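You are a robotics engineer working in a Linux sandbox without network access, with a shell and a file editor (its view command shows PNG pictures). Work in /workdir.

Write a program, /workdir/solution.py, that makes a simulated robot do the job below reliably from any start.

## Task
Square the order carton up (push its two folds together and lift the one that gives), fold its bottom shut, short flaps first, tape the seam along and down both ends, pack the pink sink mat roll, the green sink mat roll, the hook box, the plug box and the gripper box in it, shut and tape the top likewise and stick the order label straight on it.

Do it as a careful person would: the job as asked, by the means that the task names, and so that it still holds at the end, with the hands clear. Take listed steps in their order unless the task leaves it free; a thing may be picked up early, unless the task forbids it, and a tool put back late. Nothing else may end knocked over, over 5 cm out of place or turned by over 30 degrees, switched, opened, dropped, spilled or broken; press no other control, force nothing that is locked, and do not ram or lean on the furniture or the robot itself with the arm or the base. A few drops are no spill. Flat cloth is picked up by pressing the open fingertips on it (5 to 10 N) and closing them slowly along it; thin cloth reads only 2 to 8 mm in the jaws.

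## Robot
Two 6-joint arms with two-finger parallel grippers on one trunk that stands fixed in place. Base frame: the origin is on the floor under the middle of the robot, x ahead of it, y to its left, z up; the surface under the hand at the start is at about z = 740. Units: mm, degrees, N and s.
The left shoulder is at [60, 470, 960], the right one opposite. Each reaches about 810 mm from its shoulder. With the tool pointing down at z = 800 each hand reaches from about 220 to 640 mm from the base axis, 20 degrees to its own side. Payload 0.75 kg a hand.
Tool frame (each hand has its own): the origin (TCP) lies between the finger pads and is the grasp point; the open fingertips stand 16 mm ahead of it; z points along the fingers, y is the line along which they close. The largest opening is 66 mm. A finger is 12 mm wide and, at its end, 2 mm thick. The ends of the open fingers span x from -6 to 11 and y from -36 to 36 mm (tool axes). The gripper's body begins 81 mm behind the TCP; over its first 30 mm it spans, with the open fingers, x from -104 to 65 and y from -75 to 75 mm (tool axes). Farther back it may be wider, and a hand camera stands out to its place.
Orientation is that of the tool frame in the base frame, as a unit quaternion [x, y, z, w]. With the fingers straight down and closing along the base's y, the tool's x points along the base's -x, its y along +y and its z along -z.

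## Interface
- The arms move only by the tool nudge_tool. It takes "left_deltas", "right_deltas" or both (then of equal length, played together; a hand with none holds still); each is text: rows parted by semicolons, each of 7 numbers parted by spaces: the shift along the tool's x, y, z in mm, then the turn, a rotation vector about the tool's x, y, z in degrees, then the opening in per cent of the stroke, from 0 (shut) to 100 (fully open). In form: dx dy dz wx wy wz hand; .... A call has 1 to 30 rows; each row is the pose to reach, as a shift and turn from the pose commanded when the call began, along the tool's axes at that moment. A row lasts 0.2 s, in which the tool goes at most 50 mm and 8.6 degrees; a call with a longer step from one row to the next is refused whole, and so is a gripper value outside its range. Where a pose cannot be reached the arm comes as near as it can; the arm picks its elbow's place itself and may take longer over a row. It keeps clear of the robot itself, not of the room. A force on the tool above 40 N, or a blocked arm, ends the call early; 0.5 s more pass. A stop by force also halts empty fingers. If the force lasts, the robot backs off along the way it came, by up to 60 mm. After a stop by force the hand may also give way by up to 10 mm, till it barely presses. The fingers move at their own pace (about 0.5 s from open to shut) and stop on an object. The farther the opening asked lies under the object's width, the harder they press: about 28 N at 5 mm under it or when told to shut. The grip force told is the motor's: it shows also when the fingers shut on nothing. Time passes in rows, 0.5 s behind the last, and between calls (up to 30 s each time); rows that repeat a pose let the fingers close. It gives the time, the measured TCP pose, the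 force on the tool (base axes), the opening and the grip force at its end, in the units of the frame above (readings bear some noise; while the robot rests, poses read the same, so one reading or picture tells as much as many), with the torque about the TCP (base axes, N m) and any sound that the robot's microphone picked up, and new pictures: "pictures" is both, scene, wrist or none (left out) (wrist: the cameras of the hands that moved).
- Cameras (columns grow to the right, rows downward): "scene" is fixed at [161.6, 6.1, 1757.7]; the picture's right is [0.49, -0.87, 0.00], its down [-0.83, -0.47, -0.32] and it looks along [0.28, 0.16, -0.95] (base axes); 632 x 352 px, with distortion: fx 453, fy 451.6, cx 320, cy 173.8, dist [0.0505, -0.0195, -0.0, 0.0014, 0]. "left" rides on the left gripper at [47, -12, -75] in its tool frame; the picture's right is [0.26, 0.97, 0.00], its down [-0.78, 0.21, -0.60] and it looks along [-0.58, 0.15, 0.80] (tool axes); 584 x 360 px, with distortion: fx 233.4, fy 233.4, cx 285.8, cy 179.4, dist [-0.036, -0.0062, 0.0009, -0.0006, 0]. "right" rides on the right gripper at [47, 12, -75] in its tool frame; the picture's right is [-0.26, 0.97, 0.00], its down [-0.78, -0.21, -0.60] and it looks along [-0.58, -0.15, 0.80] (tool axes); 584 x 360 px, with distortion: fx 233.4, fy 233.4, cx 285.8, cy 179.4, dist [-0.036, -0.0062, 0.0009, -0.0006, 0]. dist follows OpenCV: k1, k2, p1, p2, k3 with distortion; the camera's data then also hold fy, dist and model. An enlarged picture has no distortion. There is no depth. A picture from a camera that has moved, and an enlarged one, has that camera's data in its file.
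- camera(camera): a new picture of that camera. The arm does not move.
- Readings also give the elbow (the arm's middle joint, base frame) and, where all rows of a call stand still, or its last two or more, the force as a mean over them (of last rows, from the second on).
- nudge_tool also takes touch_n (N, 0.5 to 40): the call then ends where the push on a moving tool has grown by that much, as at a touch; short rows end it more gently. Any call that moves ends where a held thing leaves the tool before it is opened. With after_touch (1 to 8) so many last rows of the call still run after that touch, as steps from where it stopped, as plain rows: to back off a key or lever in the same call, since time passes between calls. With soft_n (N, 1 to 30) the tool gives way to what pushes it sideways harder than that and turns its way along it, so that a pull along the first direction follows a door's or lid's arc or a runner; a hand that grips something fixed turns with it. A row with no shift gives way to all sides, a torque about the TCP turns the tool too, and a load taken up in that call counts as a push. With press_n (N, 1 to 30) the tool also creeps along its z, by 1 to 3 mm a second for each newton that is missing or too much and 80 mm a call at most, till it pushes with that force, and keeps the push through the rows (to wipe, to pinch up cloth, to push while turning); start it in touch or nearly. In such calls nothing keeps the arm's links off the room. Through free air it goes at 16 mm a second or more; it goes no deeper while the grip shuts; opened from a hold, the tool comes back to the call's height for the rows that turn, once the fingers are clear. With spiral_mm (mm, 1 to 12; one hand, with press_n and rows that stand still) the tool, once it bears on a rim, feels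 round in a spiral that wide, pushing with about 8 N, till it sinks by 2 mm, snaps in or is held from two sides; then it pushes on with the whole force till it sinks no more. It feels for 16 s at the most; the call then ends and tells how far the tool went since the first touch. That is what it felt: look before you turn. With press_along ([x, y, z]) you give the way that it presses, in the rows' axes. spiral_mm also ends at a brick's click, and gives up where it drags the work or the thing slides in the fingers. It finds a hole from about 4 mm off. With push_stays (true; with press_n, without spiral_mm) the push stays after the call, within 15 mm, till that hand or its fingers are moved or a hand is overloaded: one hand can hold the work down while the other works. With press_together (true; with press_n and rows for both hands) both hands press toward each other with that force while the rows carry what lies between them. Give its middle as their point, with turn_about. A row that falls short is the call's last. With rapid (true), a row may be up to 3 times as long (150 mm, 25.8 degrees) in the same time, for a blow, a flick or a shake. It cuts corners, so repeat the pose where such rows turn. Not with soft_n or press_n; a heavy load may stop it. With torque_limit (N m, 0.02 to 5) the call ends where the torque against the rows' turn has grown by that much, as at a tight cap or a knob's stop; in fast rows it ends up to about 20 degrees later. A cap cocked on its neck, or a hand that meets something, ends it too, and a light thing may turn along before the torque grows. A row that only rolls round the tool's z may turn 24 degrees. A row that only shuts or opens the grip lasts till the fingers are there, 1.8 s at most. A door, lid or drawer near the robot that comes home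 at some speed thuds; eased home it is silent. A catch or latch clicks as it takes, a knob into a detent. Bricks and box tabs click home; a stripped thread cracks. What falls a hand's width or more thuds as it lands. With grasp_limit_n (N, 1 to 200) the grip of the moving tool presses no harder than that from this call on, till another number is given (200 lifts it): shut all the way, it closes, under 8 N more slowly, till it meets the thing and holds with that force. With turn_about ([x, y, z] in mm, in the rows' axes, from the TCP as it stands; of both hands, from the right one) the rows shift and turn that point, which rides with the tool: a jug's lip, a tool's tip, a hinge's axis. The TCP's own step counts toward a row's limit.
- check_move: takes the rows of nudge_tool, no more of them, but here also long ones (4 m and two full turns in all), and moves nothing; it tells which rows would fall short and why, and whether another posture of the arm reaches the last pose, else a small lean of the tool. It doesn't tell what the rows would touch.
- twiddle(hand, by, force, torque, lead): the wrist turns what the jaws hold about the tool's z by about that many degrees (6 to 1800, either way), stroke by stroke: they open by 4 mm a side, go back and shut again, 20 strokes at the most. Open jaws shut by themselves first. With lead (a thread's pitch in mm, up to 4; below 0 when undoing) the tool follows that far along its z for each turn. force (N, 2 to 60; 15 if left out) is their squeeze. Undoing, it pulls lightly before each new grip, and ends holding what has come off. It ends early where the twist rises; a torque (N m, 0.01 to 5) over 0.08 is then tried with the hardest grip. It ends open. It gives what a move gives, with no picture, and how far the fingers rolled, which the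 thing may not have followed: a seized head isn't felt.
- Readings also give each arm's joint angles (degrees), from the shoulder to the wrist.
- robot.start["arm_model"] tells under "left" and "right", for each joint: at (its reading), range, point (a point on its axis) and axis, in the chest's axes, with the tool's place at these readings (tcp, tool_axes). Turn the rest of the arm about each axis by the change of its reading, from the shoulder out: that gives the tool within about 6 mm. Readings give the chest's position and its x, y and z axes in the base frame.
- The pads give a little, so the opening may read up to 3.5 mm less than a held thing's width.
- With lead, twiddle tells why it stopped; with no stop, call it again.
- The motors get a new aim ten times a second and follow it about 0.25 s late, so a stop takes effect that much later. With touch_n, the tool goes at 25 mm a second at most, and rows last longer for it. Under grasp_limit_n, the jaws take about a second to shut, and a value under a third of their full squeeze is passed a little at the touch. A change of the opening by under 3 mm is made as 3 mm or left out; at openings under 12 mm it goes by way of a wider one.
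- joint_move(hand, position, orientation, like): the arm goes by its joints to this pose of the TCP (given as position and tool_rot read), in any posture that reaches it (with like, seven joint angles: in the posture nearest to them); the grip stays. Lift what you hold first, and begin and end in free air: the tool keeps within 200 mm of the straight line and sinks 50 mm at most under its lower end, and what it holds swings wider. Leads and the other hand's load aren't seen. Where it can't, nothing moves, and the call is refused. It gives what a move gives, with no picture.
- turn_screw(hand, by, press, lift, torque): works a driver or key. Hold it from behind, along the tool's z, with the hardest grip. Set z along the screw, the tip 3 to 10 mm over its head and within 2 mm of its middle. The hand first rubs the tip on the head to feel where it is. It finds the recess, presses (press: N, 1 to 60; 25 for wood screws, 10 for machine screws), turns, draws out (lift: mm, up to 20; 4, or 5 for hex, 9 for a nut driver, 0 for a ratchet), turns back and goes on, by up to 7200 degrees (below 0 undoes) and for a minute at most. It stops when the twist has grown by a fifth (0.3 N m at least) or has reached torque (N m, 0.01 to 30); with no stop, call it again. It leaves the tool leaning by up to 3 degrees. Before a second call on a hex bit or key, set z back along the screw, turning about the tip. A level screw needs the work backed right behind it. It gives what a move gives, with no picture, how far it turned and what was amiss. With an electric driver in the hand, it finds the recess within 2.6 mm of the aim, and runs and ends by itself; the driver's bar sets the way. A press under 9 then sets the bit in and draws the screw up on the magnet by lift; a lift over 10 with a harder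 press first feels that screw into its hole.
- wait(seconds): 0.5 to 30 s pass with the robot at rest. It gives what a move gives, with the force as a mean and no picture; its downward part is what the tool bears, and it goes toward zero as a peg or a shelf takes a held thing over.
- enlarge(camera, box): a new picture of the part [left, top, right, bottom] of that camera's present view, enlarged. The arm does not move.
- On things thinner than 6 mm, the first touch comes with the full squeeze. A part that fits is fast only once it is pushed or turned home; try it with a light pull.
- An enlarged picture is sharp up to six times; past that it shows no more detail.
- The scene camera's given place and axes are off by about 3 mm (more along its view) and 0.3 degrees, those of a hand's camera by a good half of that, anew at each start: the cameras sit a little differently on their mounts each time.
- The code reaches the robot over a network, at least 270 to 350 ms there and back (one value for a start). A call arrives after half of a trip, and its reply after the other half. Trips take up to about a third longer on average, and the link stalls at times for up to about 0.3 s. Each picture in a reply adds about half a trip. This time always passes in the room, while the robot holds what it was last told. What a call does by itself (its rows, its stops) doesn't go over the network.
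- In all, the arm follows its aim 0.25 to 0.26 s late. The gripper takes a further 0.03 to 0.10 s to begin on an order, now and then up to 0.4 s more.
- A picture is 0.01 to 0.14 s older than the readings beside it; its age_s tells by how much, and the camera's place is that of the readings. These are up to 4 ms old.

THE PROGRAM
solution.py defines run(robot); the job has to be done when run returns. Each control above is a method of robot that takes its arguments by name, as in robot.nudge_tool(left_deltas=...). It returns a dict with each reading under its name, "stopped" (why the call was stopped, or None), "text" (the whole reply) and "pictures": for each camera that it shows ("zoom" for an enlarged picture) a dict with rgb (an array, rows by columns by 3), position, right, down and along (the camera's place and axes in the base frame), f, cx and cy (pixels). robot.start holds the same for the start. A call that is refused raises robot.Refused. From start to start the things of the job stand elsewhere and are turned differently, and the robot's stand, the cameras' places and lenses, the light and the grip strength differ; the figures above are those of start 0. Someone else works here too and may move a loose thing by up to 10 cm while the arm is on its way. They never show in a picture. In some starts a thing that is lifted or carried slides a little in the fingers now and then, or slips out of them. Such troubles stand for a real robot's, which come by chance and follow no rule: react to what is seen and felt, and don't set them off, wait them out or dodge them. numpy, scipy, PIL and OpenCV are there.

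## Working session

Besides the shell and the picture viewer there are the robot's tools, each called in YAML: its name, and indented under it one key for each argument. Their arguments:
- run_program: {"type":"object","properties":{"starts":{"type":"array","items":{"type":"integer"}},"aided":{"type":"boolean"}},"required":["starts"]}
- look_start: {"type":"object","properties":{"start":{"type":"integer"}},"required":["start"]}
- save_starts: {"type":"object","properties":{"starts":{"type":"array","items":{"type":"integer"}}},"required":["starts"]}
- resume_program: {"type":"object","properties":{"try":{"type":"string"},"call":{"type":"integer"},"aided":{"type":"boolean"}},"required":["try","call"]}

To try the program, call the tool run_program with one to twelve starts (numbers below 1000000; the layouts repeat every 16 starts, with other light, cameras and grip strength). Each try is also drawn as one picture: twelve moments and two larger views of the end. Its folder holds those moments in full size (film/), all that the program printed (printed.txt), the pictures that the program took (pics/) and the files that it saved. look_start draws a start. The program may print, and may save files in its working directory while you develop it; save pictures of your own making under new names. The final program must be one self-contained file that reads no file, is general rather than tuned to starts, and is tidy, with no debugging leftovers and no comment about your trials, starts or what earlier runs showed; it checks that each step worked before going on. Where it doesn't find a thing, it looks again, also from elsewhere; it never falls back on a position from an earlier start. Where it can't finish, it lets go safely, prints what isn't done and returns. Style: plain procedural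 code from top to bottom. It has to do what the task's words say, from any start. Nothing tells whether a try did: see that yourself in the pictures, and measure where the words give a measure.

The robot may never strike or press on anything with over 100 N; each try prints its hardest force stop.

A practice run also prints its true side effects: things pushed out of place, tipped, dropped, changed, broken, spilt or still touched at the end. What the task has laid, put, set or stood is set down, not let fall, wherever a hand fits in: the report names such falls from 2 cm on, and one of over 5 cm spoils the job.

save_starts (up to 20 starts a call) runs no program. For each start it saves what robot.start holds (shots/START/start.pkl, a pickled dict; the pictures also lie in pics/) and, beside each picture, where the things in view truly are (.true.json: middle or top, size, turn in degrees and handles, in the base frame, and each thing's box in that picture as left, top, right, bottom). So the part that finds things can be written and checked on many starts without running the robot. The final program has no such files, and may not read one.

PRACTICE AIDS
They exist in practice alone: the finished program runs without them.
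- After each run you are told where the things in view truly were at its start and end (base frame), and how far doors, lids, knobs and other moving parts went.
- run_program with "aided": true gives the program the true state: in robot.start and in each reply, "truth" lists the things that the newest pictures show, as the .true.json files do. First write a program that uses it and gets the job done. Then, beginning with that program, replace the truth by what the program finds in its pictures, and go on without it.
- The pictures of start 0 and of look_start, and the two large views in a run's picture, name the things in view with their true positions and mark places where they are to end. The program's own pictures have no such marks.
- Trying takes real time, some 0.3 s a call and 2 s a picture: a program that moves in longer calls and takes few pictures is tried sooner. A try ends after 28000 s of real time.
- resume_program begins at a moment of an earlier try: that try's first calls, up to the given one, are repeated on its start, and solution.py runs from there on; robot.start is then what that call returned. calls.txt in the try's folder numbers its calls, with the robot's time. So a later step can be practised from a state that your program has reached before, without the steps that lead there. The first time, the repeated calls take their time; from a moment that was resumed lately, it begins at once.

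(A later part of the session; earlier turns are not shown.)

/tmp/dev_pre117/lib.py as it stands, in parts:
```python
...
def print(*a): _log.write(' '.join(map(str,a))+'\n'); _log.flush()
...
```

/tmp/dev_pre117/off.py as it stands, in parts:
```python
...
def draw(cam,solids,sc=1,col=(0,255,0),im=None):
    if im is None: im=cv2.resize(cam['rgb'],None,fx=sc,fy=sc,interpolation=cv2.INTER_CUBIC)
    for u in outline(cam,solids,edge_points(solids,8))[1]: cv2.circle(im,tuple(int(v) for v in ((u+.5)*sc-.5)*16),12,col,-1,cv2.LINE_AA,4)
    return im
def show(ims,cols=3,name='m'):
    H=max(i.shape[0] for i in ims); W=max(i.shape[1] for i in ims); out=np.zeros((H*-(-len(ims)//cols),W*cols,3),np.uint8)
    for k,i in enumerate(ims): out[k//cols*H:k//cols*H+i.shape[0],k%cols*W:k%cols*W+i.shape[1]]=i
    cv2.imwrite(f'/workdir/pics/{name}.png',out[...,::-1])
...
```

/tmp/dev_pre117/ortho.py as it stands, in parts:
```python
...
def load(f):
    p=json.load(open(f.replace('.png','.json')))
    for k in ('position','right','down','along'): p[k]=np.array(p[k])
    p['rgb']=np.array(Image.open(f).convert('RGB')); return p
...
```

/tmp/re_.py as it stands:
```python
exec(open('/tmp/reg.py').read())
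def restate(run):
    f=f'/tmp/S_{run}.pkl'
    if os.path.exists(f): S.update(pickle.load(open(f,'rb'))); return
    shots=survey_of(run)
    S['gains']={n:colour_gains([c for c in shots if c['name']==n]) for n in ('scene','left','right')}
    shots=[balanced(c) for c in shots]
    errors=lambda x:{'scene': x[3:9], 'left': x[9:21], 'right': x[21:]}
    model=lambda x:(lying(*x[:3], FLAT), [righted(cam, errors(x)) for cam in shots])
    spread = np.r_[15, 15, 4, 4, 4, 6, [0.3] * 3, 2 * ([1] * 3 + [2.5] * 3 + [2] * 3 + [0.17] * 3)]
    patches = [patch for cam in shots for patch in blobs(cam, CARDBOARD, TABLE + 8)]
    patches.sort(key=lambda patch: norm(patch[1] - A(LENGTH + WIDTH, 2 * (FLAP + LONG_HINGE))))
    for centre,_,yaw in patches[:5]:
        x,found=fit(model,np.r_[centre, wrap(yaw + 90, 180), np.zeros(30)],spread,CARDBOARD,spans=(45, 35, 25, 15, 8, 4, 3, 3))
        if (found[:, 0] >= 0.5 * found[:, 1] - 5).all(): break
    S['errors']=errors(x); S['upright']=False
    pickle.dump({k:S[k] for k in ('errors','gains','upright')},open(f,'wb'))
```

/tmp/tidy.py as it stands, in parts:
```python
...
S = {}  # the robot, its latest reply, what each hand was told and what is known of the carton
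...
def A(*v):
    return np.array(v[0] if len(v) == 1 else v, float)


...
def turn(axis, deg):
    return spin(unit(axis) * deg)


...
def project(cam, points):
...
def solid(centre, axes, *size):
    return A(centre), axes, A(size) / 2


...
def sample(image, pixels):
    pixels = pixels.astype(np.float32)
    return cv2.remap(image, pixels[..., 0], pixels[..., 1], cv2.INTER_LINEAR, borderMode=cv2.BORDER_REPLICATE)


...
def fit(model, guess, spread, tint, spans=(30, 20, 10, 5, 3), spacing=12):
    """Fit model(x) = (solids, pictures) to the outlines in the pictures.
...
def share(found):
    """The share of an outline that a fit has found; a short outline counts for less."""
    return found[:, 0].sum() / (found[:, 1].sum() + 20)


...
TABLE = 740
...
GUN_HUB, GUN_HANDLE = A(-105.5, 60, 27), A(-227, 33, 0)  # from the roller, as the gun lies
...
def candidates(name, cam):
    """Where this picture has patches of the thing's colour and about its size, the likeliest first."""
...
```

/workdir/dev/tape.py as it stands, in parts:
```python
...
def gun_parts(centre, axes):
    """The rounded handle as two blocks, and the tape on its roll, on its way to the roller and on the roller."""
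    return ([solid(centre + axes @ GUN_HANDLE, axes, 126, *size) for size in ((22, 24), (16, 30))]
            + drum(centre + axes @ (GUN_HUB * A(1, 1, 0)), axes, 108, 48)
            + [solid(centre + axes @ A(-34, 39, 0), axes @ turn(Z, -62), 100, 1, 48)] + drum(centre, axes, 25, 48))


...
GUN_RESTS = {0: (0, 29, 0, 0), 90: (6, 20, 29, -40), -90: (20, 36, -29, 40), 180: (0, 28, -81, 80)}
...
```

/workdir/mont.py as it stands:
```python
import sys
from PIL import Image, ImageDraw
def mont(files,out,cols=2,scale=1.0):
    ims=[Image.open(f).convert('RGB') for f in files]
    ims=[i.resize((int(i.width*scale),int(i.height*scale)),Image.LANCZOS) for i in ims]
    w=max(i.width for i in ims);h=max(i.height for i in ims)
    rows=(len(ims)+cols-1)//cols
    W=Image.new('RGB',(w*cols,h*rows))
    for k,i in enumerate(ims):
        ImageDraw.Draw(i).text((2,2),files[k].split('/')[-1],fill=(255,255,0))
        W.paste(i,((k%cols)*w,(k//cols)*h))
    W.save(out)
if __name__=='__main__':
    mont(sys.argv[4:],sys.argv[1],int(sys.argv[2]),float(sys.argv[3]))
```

run_program:
  starts: [0,3,5,6,10,11]

```text
start 0: the program ran to its end; ended at 300 s after 120 calls; force stops 0; side effects: none; picture: runs/117_start0/film.png
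truly, at the start (base frame, mm): sink mat roll middle [434.0, 317.0, 760.0], turned -169.0 degrees; order carton inside top [395.0, 120.0, 828.0], turned -90.0 degrees; sink mat roll middle [459.0, 410.0, 760.0], turned 176.0 degrees; hook box middle [349.0, -274.0, 757.0], turned 10.0 degrees; plug box middle [463.0, -256.0, 757.0], turned -83.0 degrees; gripper box middle [543.0, -245.0, 755.0], turned 88.0 degrees; order label middle [657.0, 324.0, 815.0], turned -77.0 degrees; order carton left bottom flap middle [350.0, 155.0, 749.0], turned to 0.0 degrees (shut 90.0, open 0.0); order carton back bottom flap middle [346.0, -50.0, 752.0], turned to 0.0 degrees (shut 90.0, open 0.0); order carton left wall middle [440.0, 155.0, 749.0], turned to 2.0 degrees (shut 90.0, open 0.0); order carton front bottom flap middle [346.0, 120.0, 742.0], turned to 0.0 degrees (shut 90.0, open 0.0); order carton back wall middle [440.0, -50.0, 752.0], turned to 178.0 degrees (shut 90.0, open 0.0); order carton left top flap middle [530.0, 155.0, 749.0], turned to 0.0 degrees (shut 90.0, open 0.0); order carton front top flap middle [534.0, 120.0, 742.0], turned to 0.0 degrees (shut 90.0, open 0.0); order carton back top flap middle [534.0, -50.0, 752.0], turned to 0.0 degrees (shut 90.0, open 0.0); stock tape roll middle [430.0, 530.0, 764.0], turned -90.0 degrees
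truly, at the end (base frame, mm): order carton middle [440.0, 120.0, 742.0], turned -90.0 degrees; sink mat roll middle [434.0, 317.0, 760.0], turned -169.0 degrees; order carton inside top [395.0, 120.0, 828.0], turned -90.0 degrees; sink mat roll middle [459.0, 410.0, 760.0], turned 176.0 degrees; hook box middle [349.0, -274.0, 757.0], turned 10.0 degrees; plug box middle [463.0, -255.0, 757.0], turned -83.0 degrees; gripper box middle [589.0, -412.0, 755.0], turned 94.0 degrees; order label middle [657.0, 324.0, 815.0], turned -77.0 degrees; door lever middle [139.0, 672.0, 1021.0], turned to -0.0 degrees (shut 0.0, open 40.0); stock tape roll middle [430.0, 530.0, 764.0], turned -90.0 degrees; red tape gun middle [508.0, -345.0, 827.0], turned -1.0 degrees
truly, parts that move: order carton left bottom flap turns from 90 (shut) to 0 (open) degrees: 0 at the start, 0 to 0 on the way, 0 at the end; order carton back bottom flap turns from 90 (shut) to 0 (open) degrees: 0 at the start, 0 to 0 on the way, 0 at the end; order carton left wall turns from 90 (shut) to 0 (open) degrees: 2 at the start, 2 to 2 on the way, 2 at the end; order carton front bottom flap turns from 90 (shut) to 0 (open) degrees: 0 at the start, 0 to 0 on the way, 0 at the end; order carton back wall turns from 90 (shut) to 0 (open) degrees: 178 at the start, 178 to 178 on the way, 178 at the end; order carton left top flap turns from 90 (shut) to 0 (open) degrees: 0 at the start, 0 to 0 on the way, 0 at the end; order carton front top flap turns from 90 (shut) to 0 (open) degrees: 0 at the start, 0 to 0 on the way, 0 at the end; order carton back top flap turns from 90 (shut) to 0 (open) degrees: 0 at the start, 0 to 0 on the way, 0 at the end
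drop 35 839
  rest 0 None 190
TROUBLE the tape gun was not found

start 3: the program ran to its end; ended at 397 s after 150 calls; force stops 0; side effects: none; picture: runs/117_start3/film.png
truly, at the start (base frame, mm): sink mat roll middle [410.0, 310.0, 760.0], turned 0.0 degrees; order carton inside top [395.0, 120.0, 828.0], turned -90.0 degrees; sink mat roll middle [410.0, 385.0, 760.0], turned 0.0 degrees; hook box middle [295.0, -224.0, 757.0], turned 79.0 degrees; plug box middle [440.0, -230.0, 757.0], turned 0.0 degrees; gripper box middle [561.0, -235.0, 755.0], turned -12.0 degrees; order label middle [620.0, 330.0, 815.0], turned -90.0 degrees; order carton back bottom flap middle [346.0, -50.0, 752.0], turned to 0.0 degrees (shut 90.0, open 0.0); order carton left bottom flap middle [350.0, 155.0, 749.0], turned to 0.0 degrees (shut 90.0, open 0.0); order carton front bottom flap middle [346.0, 120.0, 742.0], turned to 0.0 degrees (shut 90.0, open 0.0); order carton back wall middle [440.0, -50.0, 752.0], turned to 178.0 degrees (shut 90.0, open 0.0); order carton left wall middle [440.0, 155.0, 749.0], turned to 2.0 degrees (shut 90.0, open 0.0); order carton left top flap middle [530.0, 155.0, 749.0], turned to 0.0 degrees (shut 90.0, open 0.0); order carton back top flap middle [534.0, -50.0, 752.0], turned to 0.0 degrees (shut 90.0, open 0.0); order carton front top flap middle [534.0, 120.0, 742.0], turned to 0.0 degrees (shut 90.0, open 0.0); red tape gun middle [458.0, -358.0, 769.0], turned 5.0 degrees
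truly, at the end (base frame, mm): order carton middle [440.0, 120.0, 742.0], turned -90.0 degrees; sink mat roll middle [410.0, 310.0, 760.0], turned 0.0 degrees; order carton inside top [395.0, 120.0, 828.0], turned -90.0 degrees; sink mat roll middle [410.0, 385.0, 760.0], turned 0.0 degrees; hook box middle [271.0, -220.0, 757.0], turned 40.0 degrees; plug box middle [495.0, -230.0, 757.0], turned 8.0 degrees; gripper box middle [561.0, -235.0, 755.0], turned -12.0 degrees; order label middle [620.0, 330.0, 815.0], turned -90.0 degrees; door lever middle [139.0, 672.0, 1021.0], turned to -0.0 degrees (shut 0.0, open 40.0); red tape gun middle [398.0, -438.0, 767.0], turned 34.0 degrees; stock tape roll middle [430.0, 530.0, 764.0], turned -90.0 degrees
truly, parts that move: order carton back bottom flap turns from 90 (shut) to 0 (open) degrees: 0 at the start, 0 to 0 on the way, 0 at the end; order carton left bottom flap turns from 90 (shut) to 0 (open) degrees: 0 at the start, 0 to 0 on the way, 0 at the end; order carton front bottom flap turns from 90 (shut) to 0 (open) degrees: 0 at the start, 0 to 0 on the way, 0 at the end; order carton back wall turns from 90 (shut) to 0 (open) degrees: 178 at the start, 178 to 178 on the way, 178 at the end; order carton left wall turns from 90 (shut) to 0 (open) degrees: 2 at the start, 2 to 2 on the way, 2 at the end; order carton left top flap turns from 90 (shut) to 0 (open) degrees: 0 at the start, 0 to 0 on the way, 0 at the end; order carton back top flap turns from 90 (shut) to 0 (open) degrees: 0 at the start, 0 to 0 on the way, 0 at the end; order carton front top flap turns from 90 (shut) to 0 (open) degrees: 0 at the start, 0 to 0 on the way, 0 at the end
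drop 35 839
  rest 180 [ 509. -337.  192.] 194
  rest 0 None 291
TROUBLE the tape gun was not found

start 5: the program ran to its end; ended at 852 s after 353 calls; force stops 0; side effects: order hook on the floor; order plug on the floor; picture: runs/117_start5/film.png
truly, at the start (base frame, mm): sink mat roll middle [510.0, 293.0, 760.0], turned -5.0 degrees; order carton inside top [356.0, 105.0, 828.0], turned -85.0 degrees; sink mat roll middle [503.0, 373.0, 760.0], turned 5.0 degrees; hook box middle [347.0, -226.0, 757.0], turned 8.0 degrees; plug box middle [450.0, -229.0, 757.0], turned 22.0 degrees; gripper box middle [541.0, -266.0, 755.0], turned 25.0 degrees; order label middle [687.0, 328.0, 815.0], turned -90.0 degrees; order carton back bottom flap middle [321.0, -68.0, 752.0], turned to 0.0 degrees (shut 90.0, open 0.0); order carton back wall middle [415.0, -60.0, 752.0], turned to 178.0 degrees (shut 90.0, open 0.0); order carton left wall middle [398.0, 144.0, 749.0], turned to 2.0 degrees (shut 90.0, open 0.0); order carton left bottom flap middle [308.0, 136.0, 749.0], turned to 0.0 degrees (shut 90.0, open 0.0); order carton front bottom flap middle [307.0, 101.0, 742.0], turned to 0.0 degrees (shut 90.0, open 0.0); order carton left top flap middle [487.0, 151.0, 749.0], turned to 0.0 degrees (shut 90.0, open 0.0); order carton back top flap middle [508.0, -53.0, 752.0], turned to 0.0 degrees (shut 90.0, open 0.0); order carton front top flap middle [494.0, 117.0, 742.0], turned to 0.0 degrees (shut 90.0, open 0.0); stock tape roll middle [430.0, 530.0, 764.0], turned -90.0 degrees
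truly, at the end (base frame, mm): order carton middle [399.0, 114.0, 742.0], turned -84.0 degrees; sink mat roll middle [510.0, 293.0, 760.0], turned -5.0 degrees; order carton inside top [355.0, 110.0, 828.0], turned -84.0 degrees; sink mat roll middle [503.0, 373.0, 760.0], turned 5.0 degrees; hook box middle [237.0, -198.0, 22.0], turned -93.0 degrees; gripper box middle [292.0, -403.0, 755.0], turned -144.0 degrees; order label middle [687.0, 328.0, 815.0], turned -90.0 degrees; door lever middle [139.0, 672.0, 1021.0], turned to -0.0 degrees (shut 0.0, open 40.0); stock tape roll middle [430.0, 530.0, 764.0], turned -90.0 degrees; red tape gun middle [532.0, -505.0, 767.0], turned 165.0 degrees
truly, parts that move: order carton back bottom flap turns from 90 (shut) to 0 (open) degrees: 0 at the start, 0 to 0.4 on the way, 0.4 at the end; order carton back wall turns from 90 (shut) to 0 (open) degrees: 178 at the start, 178 to 178 on the way, 178 at the end; order carton left wall turns from 90 (shut) to 0 (open) degrees: 2 at the start, 2 to 2 on the way, 2 at the end; order carton left bottom flap turns from 90 (shut) to 0 (open) degrees: 0 at the start, 0 to 0 on the way, 0 at the end; order carton front bottom flap turns from 90 (shut) to 0 (open) degrees: 0 at the start, 0 to 0 on the way, 0 at the end; order carton left top flap turns from 90 (shut) to 0 (open) degrees: 0 at the start, 0 to 0 on the way, 0 at the end; order carton back top flap turns from 90 (shut) to 0 (open) degrees: 0 at the start, 0 to 0.2 on the way, 0.2 at the end; order carton front top flap turns from 90 (shut) to 0 (open) degrees: 0 at the start, 0 to 0 on the way, -0 at the end
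drop 35 839
  rest 0 None 194
  drift [ 0. -4.  0.]
drop 35 923
  rest -90 [ 647. -358.  165.] 360
  hook
  rest -90 [ 527. -327.  164.] 439
  rest -90 [ 333. -465.   14.] 530
  rest 0 [ 414. -429.  -34.] 616
  drift [1. 4. 3.]
drop 10 920
  rest 0 [ 626. -472.  -11.] 738
TROUBLE the tape gun was not found

start 6: the program ran to its end; ended at 717 s after 320 calls; force stops 0; side effects: none; picture: runs/117_start6/film.png
truly, at the start (base frame, mm): sink mat roll middle [372.0, 313.0, 760.0], turned -173.0 degrees; order carton inside top [395.0, 120.0, 828.0], turned -90.0 degrees; sink mat roll middle [410.0, 385.0, 760.0], turned 0.0 degrees; hook box middle [345.0, -230.0, 757.0], turned 0.0 degrees; plug box middle [440.0, -230.0, 757.0], turned 0.0 degrees; gripper box middle [530.0, -230.0, 755.0], turned 0.0 degrees; order label middle [620.0, 330.0, 815.0], turned -90.0 degrees; order carton left bottom flap middle [350.0, 155.0, 749.0], turned to 0.0 degrees (shut 90.0, open 0.0); order carton left wall middle [440.0, 155.0, 749.0], turned to 2.0 degrees (shut 90.0, open 0.0); order carton front bottom flap middle [346.0, 120.0, 742.0], turned to 0.0 degrees (shut 90.0, open 0.0); order carton back bottom flap middle [346.0, -50.0, 752.0], turned to 0.0 degrees (shut 90.0, open 0.0); order carton left top flap middle [530.0, 155.0, 749.0], turned to 0.0 degrees (shut 90.0, open 0.0); order carton front top flap middle [534.0, 120.0, 742.0], turned to 0.0 degrees (shut 90.0, open 0.0); order carton back wall middle [440.0, -50.0, 752.0], turned to 178.0 degrees (shut 90.0, open 0.0); label feeder middle [646.0, 330.0, 777.0], turned -90.0 degrees; order carton back top flap middle [534.0, -50.0, 752.0], turned to 0.0 degrees (shut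 90.0, open 0.0)
truly, at the end (base frame, mm): order carton middle [445.0, 126.0, 742.0], turned -93.0 degrees; sink mat roll middle [372.0, 313.0, 760.0], turned -173.0 degrees; order carton inside top [400.0, 128.0, 828.0], turned -93.0 degrees; sink mat roll middle [410.0, 385.0, 760.0], turned 0.0 degrees; hook box middle [297.0, -235.0, 757.0], turned 9.0 degrees; plug box middle [444.0, -238.0, 757.0], turned 13.0 degrees; gripper box middle [537.0, -211.0, 755.0], turned -5.0 degrees; order label middle [620.0, 330.0, 815.0], turned -90.0 degrees; door lever middle [139.0, 672.0, 1021.0], turned to -0.0 degrees (shut 0.0, open 40.0); stock tape roll middle [430.0, 530.0, 764.0], turned -90.0 degrees
truly, parts that move: order carton left bottom flap turns from 90 (shut) to 0 (open) degrees: 0 at the start, 0 to 0 on the way, 0 at the end; order carton left wall turns from 90 (shut) to 0 (open) degrees: 2 at the start, 2 to 2 on the way, 2 at the end; order carton front bottom flap turns from 90 (shut) to 0 (open) degrees: 0 at the start, 0 to 0 on the way, 0 at the end; order carton back bottom flap turns from 90 (shut) to 0 (open) degrees: 0 at the start, 0 to 0.3 on the way, 0.3 at the end; order carton left top flap turns from 90 (shut) to 0 (open) degrees: 0 at the start, 0 to 0 on the way, 0 at the end; order carton front top flap turns from 90 (shut) to 0 (open) degrees: 0 at the start, 0 to 0 on the way, 0 at the end; order carton back wall turns from 90 (shut) to 0 (open) degrees: 178 at the start, 178 to 178 on the way, 178 at the end; order carton back top flap turns from 90 (shut) to 0 (open) degrees: 0 at the start, 0 to 0 on the way, 0 at the end
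drop 35 839
  rest 0 [ 517. -305.  130.] 194
  rest 0 [ 519. -303.  131.] 260
  rest 0 [ 521. -301.  132.] 327
  rest 0 [ 522. -300.  133.] 393
  rest 0 [ 523. -299.  134.] 459
  rest 0 [ 525. -296.  135.] 525
  rest 0 [ 525. -295.  136.] 591
TROUBLE the tape gun was missed

start 10: the program ran to its end; ended at 300 s after 120 calls; force stops 0; side effects: order hook on the floor; picture: runs/117_start10/film.png
truly, at the start (base frame, mm): order carton middle [437.0, 93.0, 742.0], turned -95.0 degrees; sink mat roll middle [448.0, 290.0, 760.0], turned -10.0 degrees; order carton inside top [393.0, 97.0, 828.0], turned -95.0 degrees; sink mat roll middle [461.0, 385.0, 760.0], turned 14.0 degrees; hook box middle [349.0, -243.0, 757.0], turned -4.0 degrees; plug box middle [450.0, -241.0, 757.0], turned -7.0 degrees; gripper box middle [528.0, -228.0, 755.0], turned 0.0 degrees; order label middle [642.0, 360.0, 815.0], turned -96.0 degrees; order carton left bottom flap middle [350.0, 135.0, 749.0], turned to 0.0 degrees (shut 90.0, open 0.0); order carton left wall middle [440.0, 128.0, 749.0], turned to 2.0 degrees (shut 90.0, open 0.0); order carton back bottom flap middle [330.0, -69.0, 752.0], turned to 0.0 degrees (shut 90.0, open 0.0); order carton front bottom flap middle [344.0, 100.0, 742.0], turned to 0.0 degrees (shut 90.0, open 0.0); order carton back wall middle [424.0, -76.0, 752.0], turned to 178.0 degrees (shut 90.0, open 0.0); order carton left top flap middle [530.0, 121.0, 749.0], turned to 0.0 degrees (shut 90.0, open 0.0); stock tape roll middle [430.0, 530.0, 764.0], turned -90.0 degrees; order carton front top flap middle [531.0, 86.0, 742.0], turned to 0.0 degrees (shut 90.0, open 0.0)
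truly, at the end (base frame, mm): order carton middle [455.0, 142.0, 742.0], turned -101.0 degrees; sink mat roll middle [448.0, 290.0, 760.0], turned -10.0 degrees; order carton inside top [411.0, 151.0, 829.0], turned -101.0 degrees; sink mat roll middle [461.0, 385.0, 760.0], turned 14.0 degrees; hook box middle [211.0, -200.0, 17.0], turned -94.0 degrees; plug box middle [455.0, -240.0, 757.0], turned -12.0 degrees; gripper box middle [528.0, -228.0, 755.0], turned 0.0 degrees; order label middle [642.0, 360.0, 815.0], turned -96.0 degrees; door lever middle [139.0, 672.0, 1021.0], turned to -0.0 degrees (shut 0.0, open 40.0); red tape gun middle [354.0, -282.0, 827.0], turned 114.0 degrees; stock tape roll middle [430.0, 530.0, 764.0], turned -90.0 degrees
truly, parts that move: order carton left bottom flap turns from 90 (shut) to 0 (open) degrees: 0 at the start, 0 to 0 on the way, 0 at the end; order carton left wall turns from 90 (shut) to 0 (open) degrees: 2 at the start, 2 to 2 on the way, 2 at the end; order carton back bottom flap turns from 90 (shut) to 0 (open) degrees: 0 at the start, 0 to 0 on the way, 0 at the end; order carton front bottom flap turns from 90 (shut) to 0 (open) degrees: 0 at the start, 0 to 0 on the way, 0 at the end; order carton back wall turns from 90 (shut) to 0 (open) degrees: 178 at the start, 178 to 178 on the way, 178 at the end; order carton left top flap turns from 90 (shut) to 0 (open) degrees: 0 at the start, 0 to 0 on the way, 0 at the end; order carton front top flap turns from 90 (shut) to 0 (open) degrees: 0 at the start, 0 to 0 on the way, 0 at the end; door lever turns from 0 (shut) to 40 (open) degrees: -0 at the start, -0 to -0 on the way, -0 at the end
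drop 35 839
  rest 0 None 196
TROUBLE the tape gun was not found

start 11: the program ran to its end; ended at 412 s after 189 calls; force stops 0; side effects: none; picture: runs/117_start11/film.png
truly, at the start (base frame, mm): sink mat roll middle [519.0, 307.0, 760.0], turned -176.0 degrees; order carton inside top [412.0, 128.0, 828.0], turned -99.0 degrees; sink mat roll middle [452.0, 393.0, 760.0], turned -2.0 degrees; hook box middle [375.0, -235.0, 757.0], turned -18.0 degrees; plug box middle [500.0, -243.0, 757.0], turned 11.0 degrees; gripper box middle [581.0, -220.0, 755.0], turned -1.0 degrees; order label middle [717.0, 344.0, 815.0], turned -72.0 degrees; order carton back bottom flap middle [337.0, -33.0, 752.0], turned to 0.0 degrees (shut 90.0, open 0.0); order carton back wall middle [430.0, -47.0, 752.0], turned to 178.0 degrees (shut 90.0, open 0.0); order carton back top flap middle [522.0, -62.0, 752.0], turned to 0.0 degrees (shut 90.0, open 0.0); order carton left bottom flap middle [373.0, 169.0, 749.0], turned to 0.0 degrees (shut 90.0, open 0.0); order carton front bottom flap middle [363.0, 135.0, 742.0], turned to 0.0 degrees (shut 90.0, open 0.0); order carton left wall middle [462.0, 155.0, 749.0], turned to 2.0 degrees (shut 90.0, open 0.0); order carton left top flap middle [550.0, 141.0, 749.0], turned to 0.0 degrees (shut 90.0, open 0.0); order carton front top flap middle [549.0, 106.0, 742.0], turned to 0.0 degrees (shut 90.0, open 0.0); red tape gun middle [536.0, -372.0, 769.0], turned 5.0 degrees
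truly, at the end (base frame, mm): order carton middle [456.0, 121.0, 742.0], turned -99.0 degrees; sink mat roll middle [519.0, 307.0, 760.0], turned -176.0 degrees; order carton inside top [412.0, 128.0, 828.0], turned -99.0 degrees; sink mat roll middle [452.0, 393.0, 760.0], turned -2.0 degrees; hook box middle [319.0, -211.0, 757.0], turned 0.0 degrees; plug box middle [548.0, -210.0, 757.0], turned 13.0 degrees; gripper box middle [611.0, -206.0, 755.0], turned 6.0 degrees; order label middle [717.0, 344.0, 815.0], turned -72.0 degrees; door lever middle [189.0, 672.0, 1021.0], turned to -0.0 degrees (shut 0.0, open 40.0); stock tape roll middle [480.0, 530.0, 764.0], turned -90.0 degrees; door middle [-100.0, 672.0, 999.0], turned to 0.0 degrees (shut 0.0, open 100.0)
truly, parts that move: order carton back bottom flap turns from 90 (shut) to 0 (open) degrees: 0 at the start, 0 to 0 on the way, 0 at the end; order carton back wall turns from 90 (shut) to 0 (open) degrees: 178 at the start, 178 to 178 on the way, 178 at the end; order carton back top flap turns from 90 (shut) to 0 (open) degrees: 0 at the start, 0 to 0 on the way, 0 at the end; order carton left bottom flap turns from 90 (shut) to 0 (open) degrees: 0 at the start, 0 to 0 on the way, 0 at the end; order carton front bottom flap turns from 90 (shut) to 0 (open) degrees: 0 at the start, 0 to 0 on the way, 0 at the end; order carton left wall turns from 90 (shut) to 0 (open) degrees: 2 at the start, 2 to 2 on the way, 2 at the end; order carton left top flap turns from 90 (shut) to 0 (open) degrees: 0 at the start, 0 to 0 on the way, 0 at the end; order carton front top flap turns from 90 (shut) to 0 (open) degrees: 0 at the start, 0 to 0 on the way, 0 at the end
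drop 35 839
  rest 0 [ 306. -368.  371.] 192
  drift [-6. -0.  0.]
drop 35 923
  rest 0 None 314
TROUBLE the tape gun was not found
```

```bash
cd /workdir && F=""; for k in 0 3 5 6 10 11; do F="$F $(ls runs/117_start$k/film/*.png | tail -1)"; done; python3 mont.py /tmp/m.png 3 1.0 $F
```

```text
(no output)
```

View /tmp/m.png

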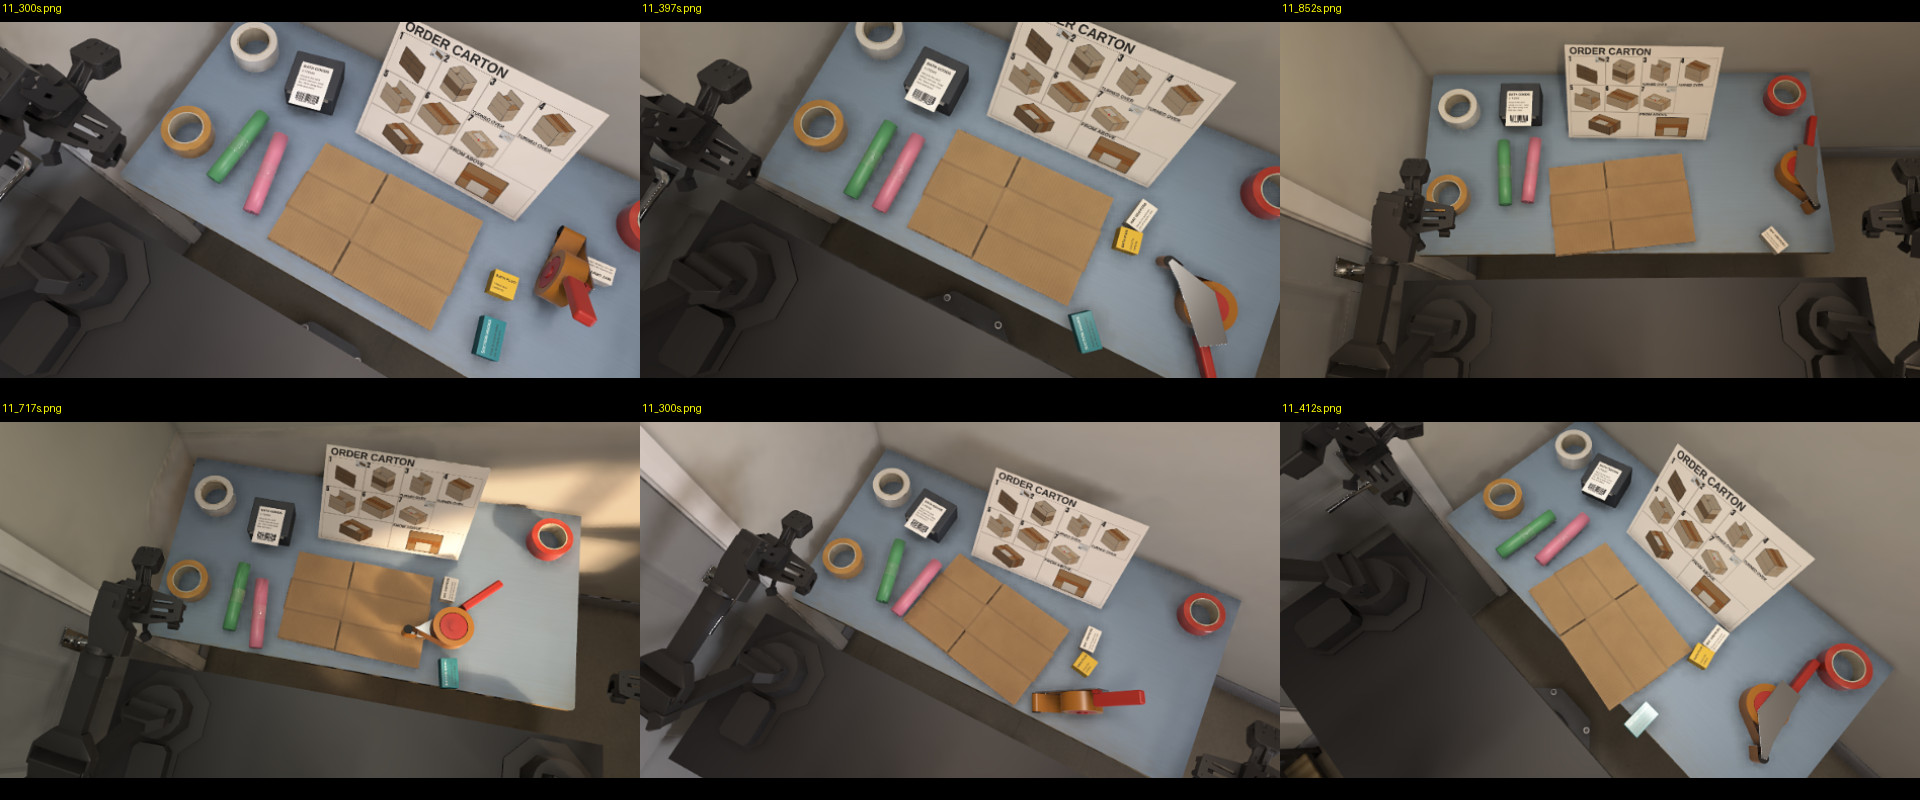

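```bash
cd /workdir && cat /tmp/reg.py | head -40; for k in 0 3 5 6 10 11; do echo $k $(ls runs/117_start$k/pics/*.png | xargs -n1 basename | sed 's/.png//; s/_right/r/; s/_zoom/z/; s/_left/l/; s/_scene/s/' | sort -n | tr '\n' ' '); done; echo 138 $(ls runs/111_start138/pics/*.png | xargs -n1 basename | sed 's/.png//; s/_right/r/; s/_zoom/z/; s/_left/l/; s/_scene/s/' | sort -n | tail -130| tr '\n' ' '); ls -d runs/094*
```

```text
exec(open('/workdir/dev/off.py').read())
RUNS=sorted(os.path.basename(d) for d in glob.glob('/workdir/runs/087_*'))
def raw(run,file):
    keep=S['errors'],S.get('gains'); S['errors']={'scene':np.zeros(6),'left':np.zeros(12),'right':np.zeros(12)}; S['gains']={k:np.ones(3) for k in S['errors']}
    cam=load(run,file); S['errors'],S['gains']=keep; return cam
def survey_of(run):
    fs=[os.path.basename(f)[:-4] for f in sorted(glob.glob(f'/workdir/runs/{run}/pics/*.png'))]
    return [raw(run,f) for f in fs if not f.startswith('000')][:14]
def gains_of(run):
    sh=survey_of(run); return {n:colour_gains([c for c in sh if c['name']==n]) for n in ('scene','left','right')}
def regain(cam,old,new): return {**cam,'rgb':(cam['rgb']/old[cam['name']]*new[cam['name']]).astype(np.float32)}
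0 000l 000r 000s 004z 008l 011l 014l 016l 020l 023l 030r 033r 036r 038r 042r 045r 049z 050z 051z 055r 058r 075z 080r 084z 087r 091r 095r 098r 102r 105z 109r 113r 116r 119r 123r 126z 130r 133r 137r 140r 143r
3 000l 000r 000s 004z 008l 011l 014l 016l 020l 023l 030r 033r 036r 038r 042r 045r 049z 050z 051z 055r 058r 076z 081r 084z 088r 091r 095r 098r 102r 120z 123r 127r 130r 134r 137r 140z 144r 147r 151r 154r 157r 161z 164r 167r 170r 174r 177r
5 000l 000r 000s 003z 008l 011l 014l 016l 020l 023l 030r 033r 036r 038r 042r 045r 049z 050z 051z 055r 058r 076z 082r 085z 089r 092r 096r 099r 103r 106z 107z 109z 112r 113z 114z 118r 119z 122r 123z 133r 137z 138z 141r 144r 161z 165r 169z 172r 175r 179r 182r 185r 196z 200r 203r 206r 209r 213r 231z 234r 237r 240r 244r 247r 250z 262z 265r 269r 272r 275r 278r 281z 282z 284z 285z 286z 289r 292r 300r 303z 304z 308r 311r 325z 330r 333z 336r 339r 342r 345r 349r 352z 355r 359r 360z 363r 366r 369r 372r 375r 379z 382r 385r 388r 391r 394r
6 000l 000r 000s 004z 008l 011l 014l 016l 020l 023l 030r 033r 036r 038r 042r 045r 049z 050z 051z 055r 058r 076z 081r 084z 088r 091r 095r 098r 102r 105z 118z 122r 125r 128r 132r 135r 139z 152z 155r 158r 162r 165r 168r 172z 184z 188r 191r 194r 197r 201r 204z 216z 220r 223r 226r 229r 232r 236z 248z 251r 254r 258r 261r 264r 267z 279z 282r 286r 289r 292r 295r 298z 310z 311z 312z 313z 318r 321r 322z 330z 331z 335r 338r 339z 346z 347z 351r 354r 355z
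10 000l 000r 000s 004z 008l 011l 014l 016l 020l 023l 030r 033r 036r 038r 042r 045r 049z 050z 051z 055r 058r 076z 081r 084z 088r 091r 095r 098r 102r 105z 109r 113r 116r 119r 123r 126z 130r 133r 137r 140r 144r
11 000l 000r 000s 003z 008l 011l 014l 016l 020l 023l 030r 033r 036r 038r 042r 045r 049z 050z 051z 055r 058r 077z 082r 085z 089r 092r 096r 099r 103r 106z 107z 109z 110z 111z 114r 115z 119r 120z 128r 131z 132z 136r 139r 155z 159r 163z 166r 169r 173r 176r 179r 183z 187r 190r 194r 197r 200r 204z 207r 210r 213r 217r 220r
138 1333r 1334z 1335l 1336r 1339r 1340z 1341l 1344r 1345z 1346l 1351r 1353r 1354z 1355l 1360r 1362r 1363z 1364l 1369r 1371r 1372z 1373l 1376r 1389r 1392z 1393z 1396r 1399r 1410r 1411z 1412l 1413r 1416r 1417z 1418l 1421r 1422z 1423l 1428r 1431r 1432z 1433l 1454r 1459r 1462z 1466r 1469r 1472r 1475r 1478r 1491z 1494r 1497r 1500r 1503r 1506r 1509z 1510z 1511z 1514z 1515z 1517r 1527z 1528z 1531r 1534r 1544r 1545z 1546l 1547r 1550r 1551z 1552l 1555r 1556z 1557l 1562r 1564r 1565z 1566l 1571r 1573r 1574z 1575l 1578r 1583r 1586z 1589r 1592r 1595r 1598r 1601r 1616z 1619r 1622r 1625r 1628r 1631r 1634z 1635z 1636z 1639z 1640z 1643r 1646r 1656r 1657z 1658l 1659r 1662r 1663z 1664l 1667r 1668z 1669l 1674r 1676r 1677z 1678l 1684r 1687r 1688z 1689l 1713r 1716z 1719r 1722r 1725r 1728r 1731r
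runs/094_start0
runs/094_start1
runs/094_start10
runs/094_start11
runs/094_start2
runs/094_start3
runs/094_start4
runs/094_start5
runs/094_start6
runs/094_start7
runs/094_start8
runs/094_start9
```

```bash
cd /workdir && cat > /tmp/rs.py <<'E'
exec(open('/tmp/re_.py').read())
np.set_printoptions(precision=0,suppress=True)
def LIES(): return ''
SETS=[('117_start0',84),('117_start3',84),('117_start3',120),('117_start5',85),('117_start5',169),('117_start5',196),('117_start5',231),('117_start5',262),('117_start5',333),('117_start6',84),('117_start10',84),('117_start11',85),('117_start11',163),('111_start138',1462),('111_start138',1491),('111_start138',1586),('111_start138',1616),('111_start138',1716)]
def six(run,first):
    restate(run)
    fs=sorted((os.path.basename(f)[:-4] for f in glob.glob(f'/workdir/runs/{run}/pics/*.png')),key=lambda f:int(f.split('_')[0]))
    fs=[f for f in fs if int(f.split('_')[0])>=first][:6]
    S['panels']=[]
    return [load(run,f) for f in fs]
E
cat > /tmp/v.py <<'E'
exec(open('/tmp/rs.py').read())
ims=[]
for run,first in (SETS[2],SETS[12],SETS[9]):
    ims+=[cv2.resize(u8(c)['rgb'],(584,340)) for c in six(run,first)]
show(ims,3,'m')
E
python3 /tmp/v.py
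```

```text
(no output)
```

View /workdir/pics/m.png

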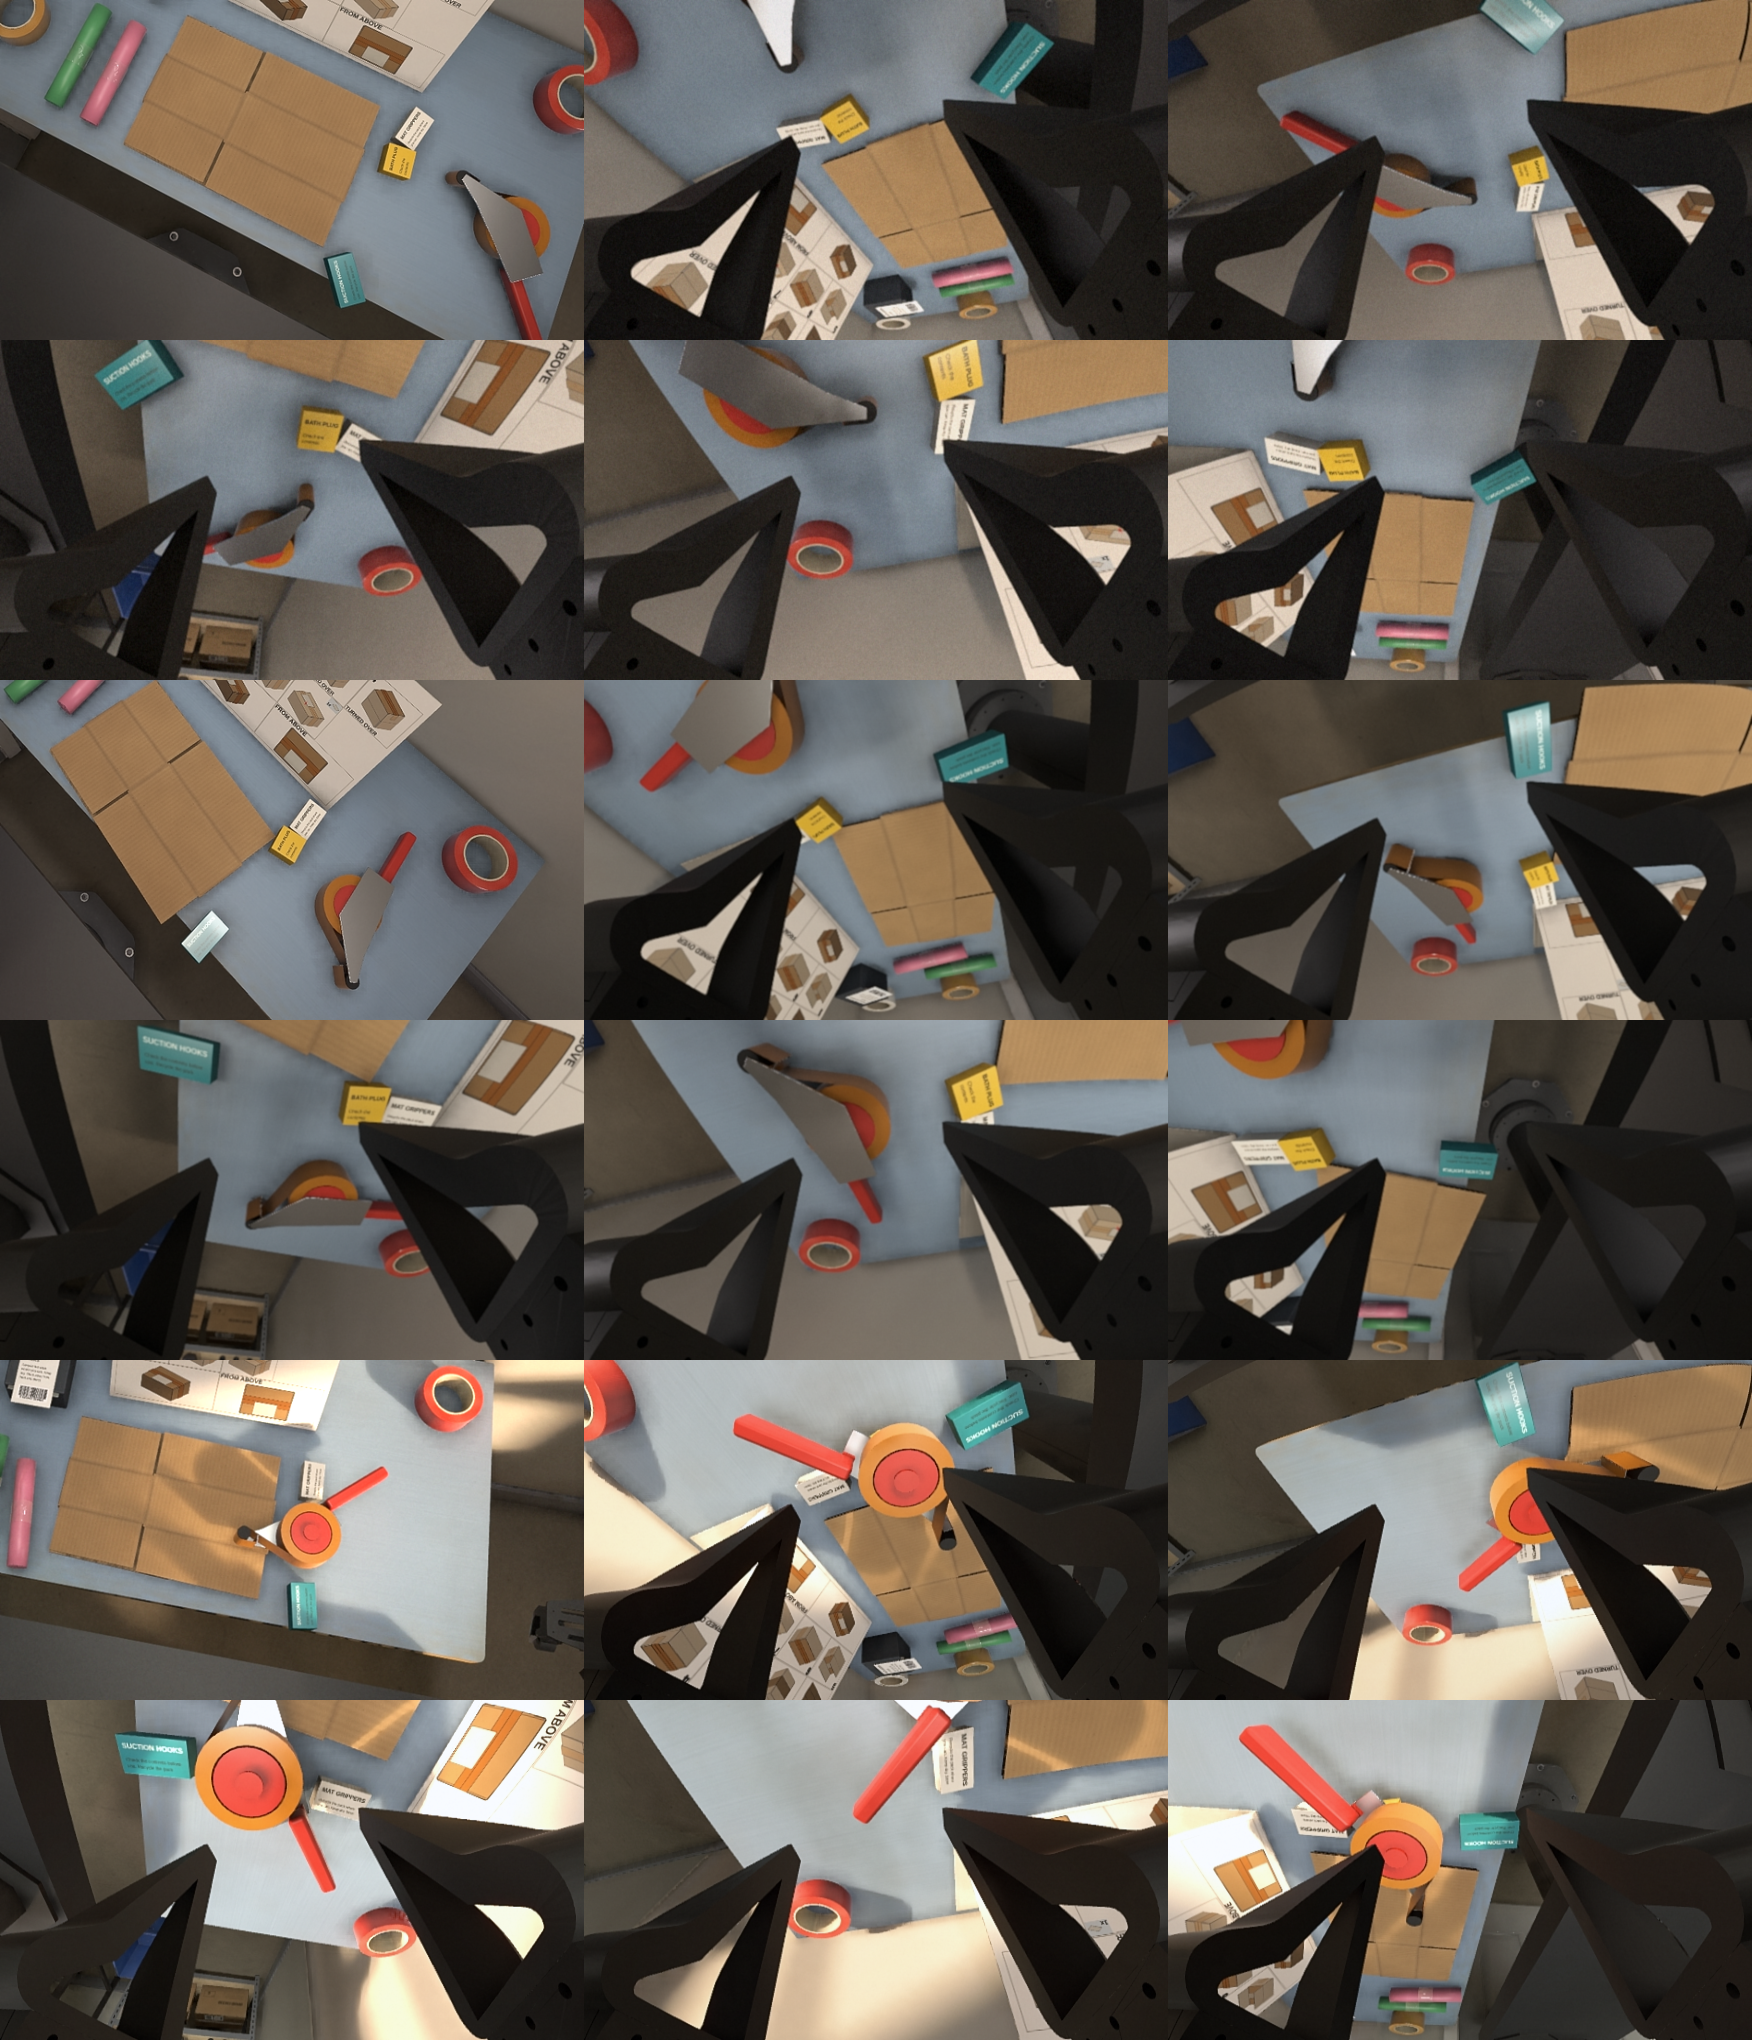

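```bash
cd /workdir && cat > /tmp/v.py <<'E'
exec(open('/tmp/rs.py').read())
GUN_RESTS['up']=0
def resting(x,roll,pitch,high):
    axes = turn(Z, x[2]) @ turn(Y, -pitch-x[4]) @ turn(X, roll+x[5])
    return A(*x[:2], TABLE + high+x[3]) - axes @ GUN_HANDLE, axes
ims=[]
for (run,first),g in ((SETS[12],(650,-380,190)),(SETS[2],(320,-480,35))):
    cams=six(run,first)
    print([[c for c in candidates('gun handle',cam)[:3]] for cam in cams])
    def model(x):
        centre,axes=resting(x,180,0,28)
        parts, plate = gun_parts(centre, axes), solid(centre + axes @ A(-85, 35, -27.5), axes, 170, 70, 3)
        return parts[:8], [{**cam, 'hiding': cam['hiding'] + parts[8:] + [plate]} for cam in cams]
    t=time.time()
    best=max((fit(model,A(*g,0,0,0)+A(dx,dy,dw,0,0,0),(15,15,15,5,3,3),gun_tint,spans=(30,15,8,4,3),spacing=8) for dx in (-30,0,30) for dy in (-30,0,30) for dw in (-20,0,20)),key=lambda f:f[1][:,0].sum())
    print(best[0],best[1].T,share(best[1]),(time.time()-t)/27)
    centre,axes=resting(best[0],180,0,28)
    # ortho of plate plane
    u,v=np.meshgrid(np.arange(-300,30,.4),np.arange(130,-40,-.4))
    P=centre+np.stack([u,v,np.full(u.shape,-29.)],-1)@axes.T
    im=np.clip(sample(cams[0]['rgb'],project(cams[0],P)),0,255).astype(np.uint8).copy()
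    for a in range(-300,30,50): cv2.line(im,(int((a+300)/.4),0),(int((a+300)/.4),999),(255,255,0),1)
    for a in range(-0,130,50): cv2.line(im,(0,int((130-a)/.4)),(999,int((130-a)/.4)),(255,255,0),1)
    ims+=[im,draw(u8(cams[0]),model(best[0])[0],1.3)]
show(ims,2)
E
python3 /tmp/v.py
```

```text
[[array([ 682., -369.,    8.]), array([ 549., -341.,    7.])], [array([ 744., -444.,   33.]), array([ 690., -374.,    7.]), array([ 553., -340.,    8.])], [array([ 700., -376.,    8.]), array([ 575., -354.,    8.])], [array([ 790., -521.,  -60.]), array([ 674., -377.,    8.]), array([ 555., -363.,    8.])], [array([ 691., -382.,    7.]), array([ 553., -352.,    7.])], [array([ 563., -345.,    7.])]]
[ 672. -381.  188.   -8.    3.   -0.] [[19. 19. 46. 19. 35. 13.]
 [65. 70. 52. 40. 57. 29.]] 0.45345345345345345 0.36978482317041467
[[array([ 366., -504.,   40.]), array([ 742., -466.,   17.]), array([ 496., -483.,   39.])], [array([ 739., -454.,   33.]), array([ 723., -449.,   34.])], [array([ 344., -516.,   39.]), array([ 511., -485.,   36.])], [array([ 378., -483.,   62.]), array([ 488., -501.,   37.])], [array([ 485., -482.,   38.])], []]
[ 359. -506.   43.    0.    2.   -0.] [[23.  0.  8. 21. 15.  0.]
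 [48.  0. 26. 31. 21.  0.]] 0.4589041095890411 0.33472055859035915
```

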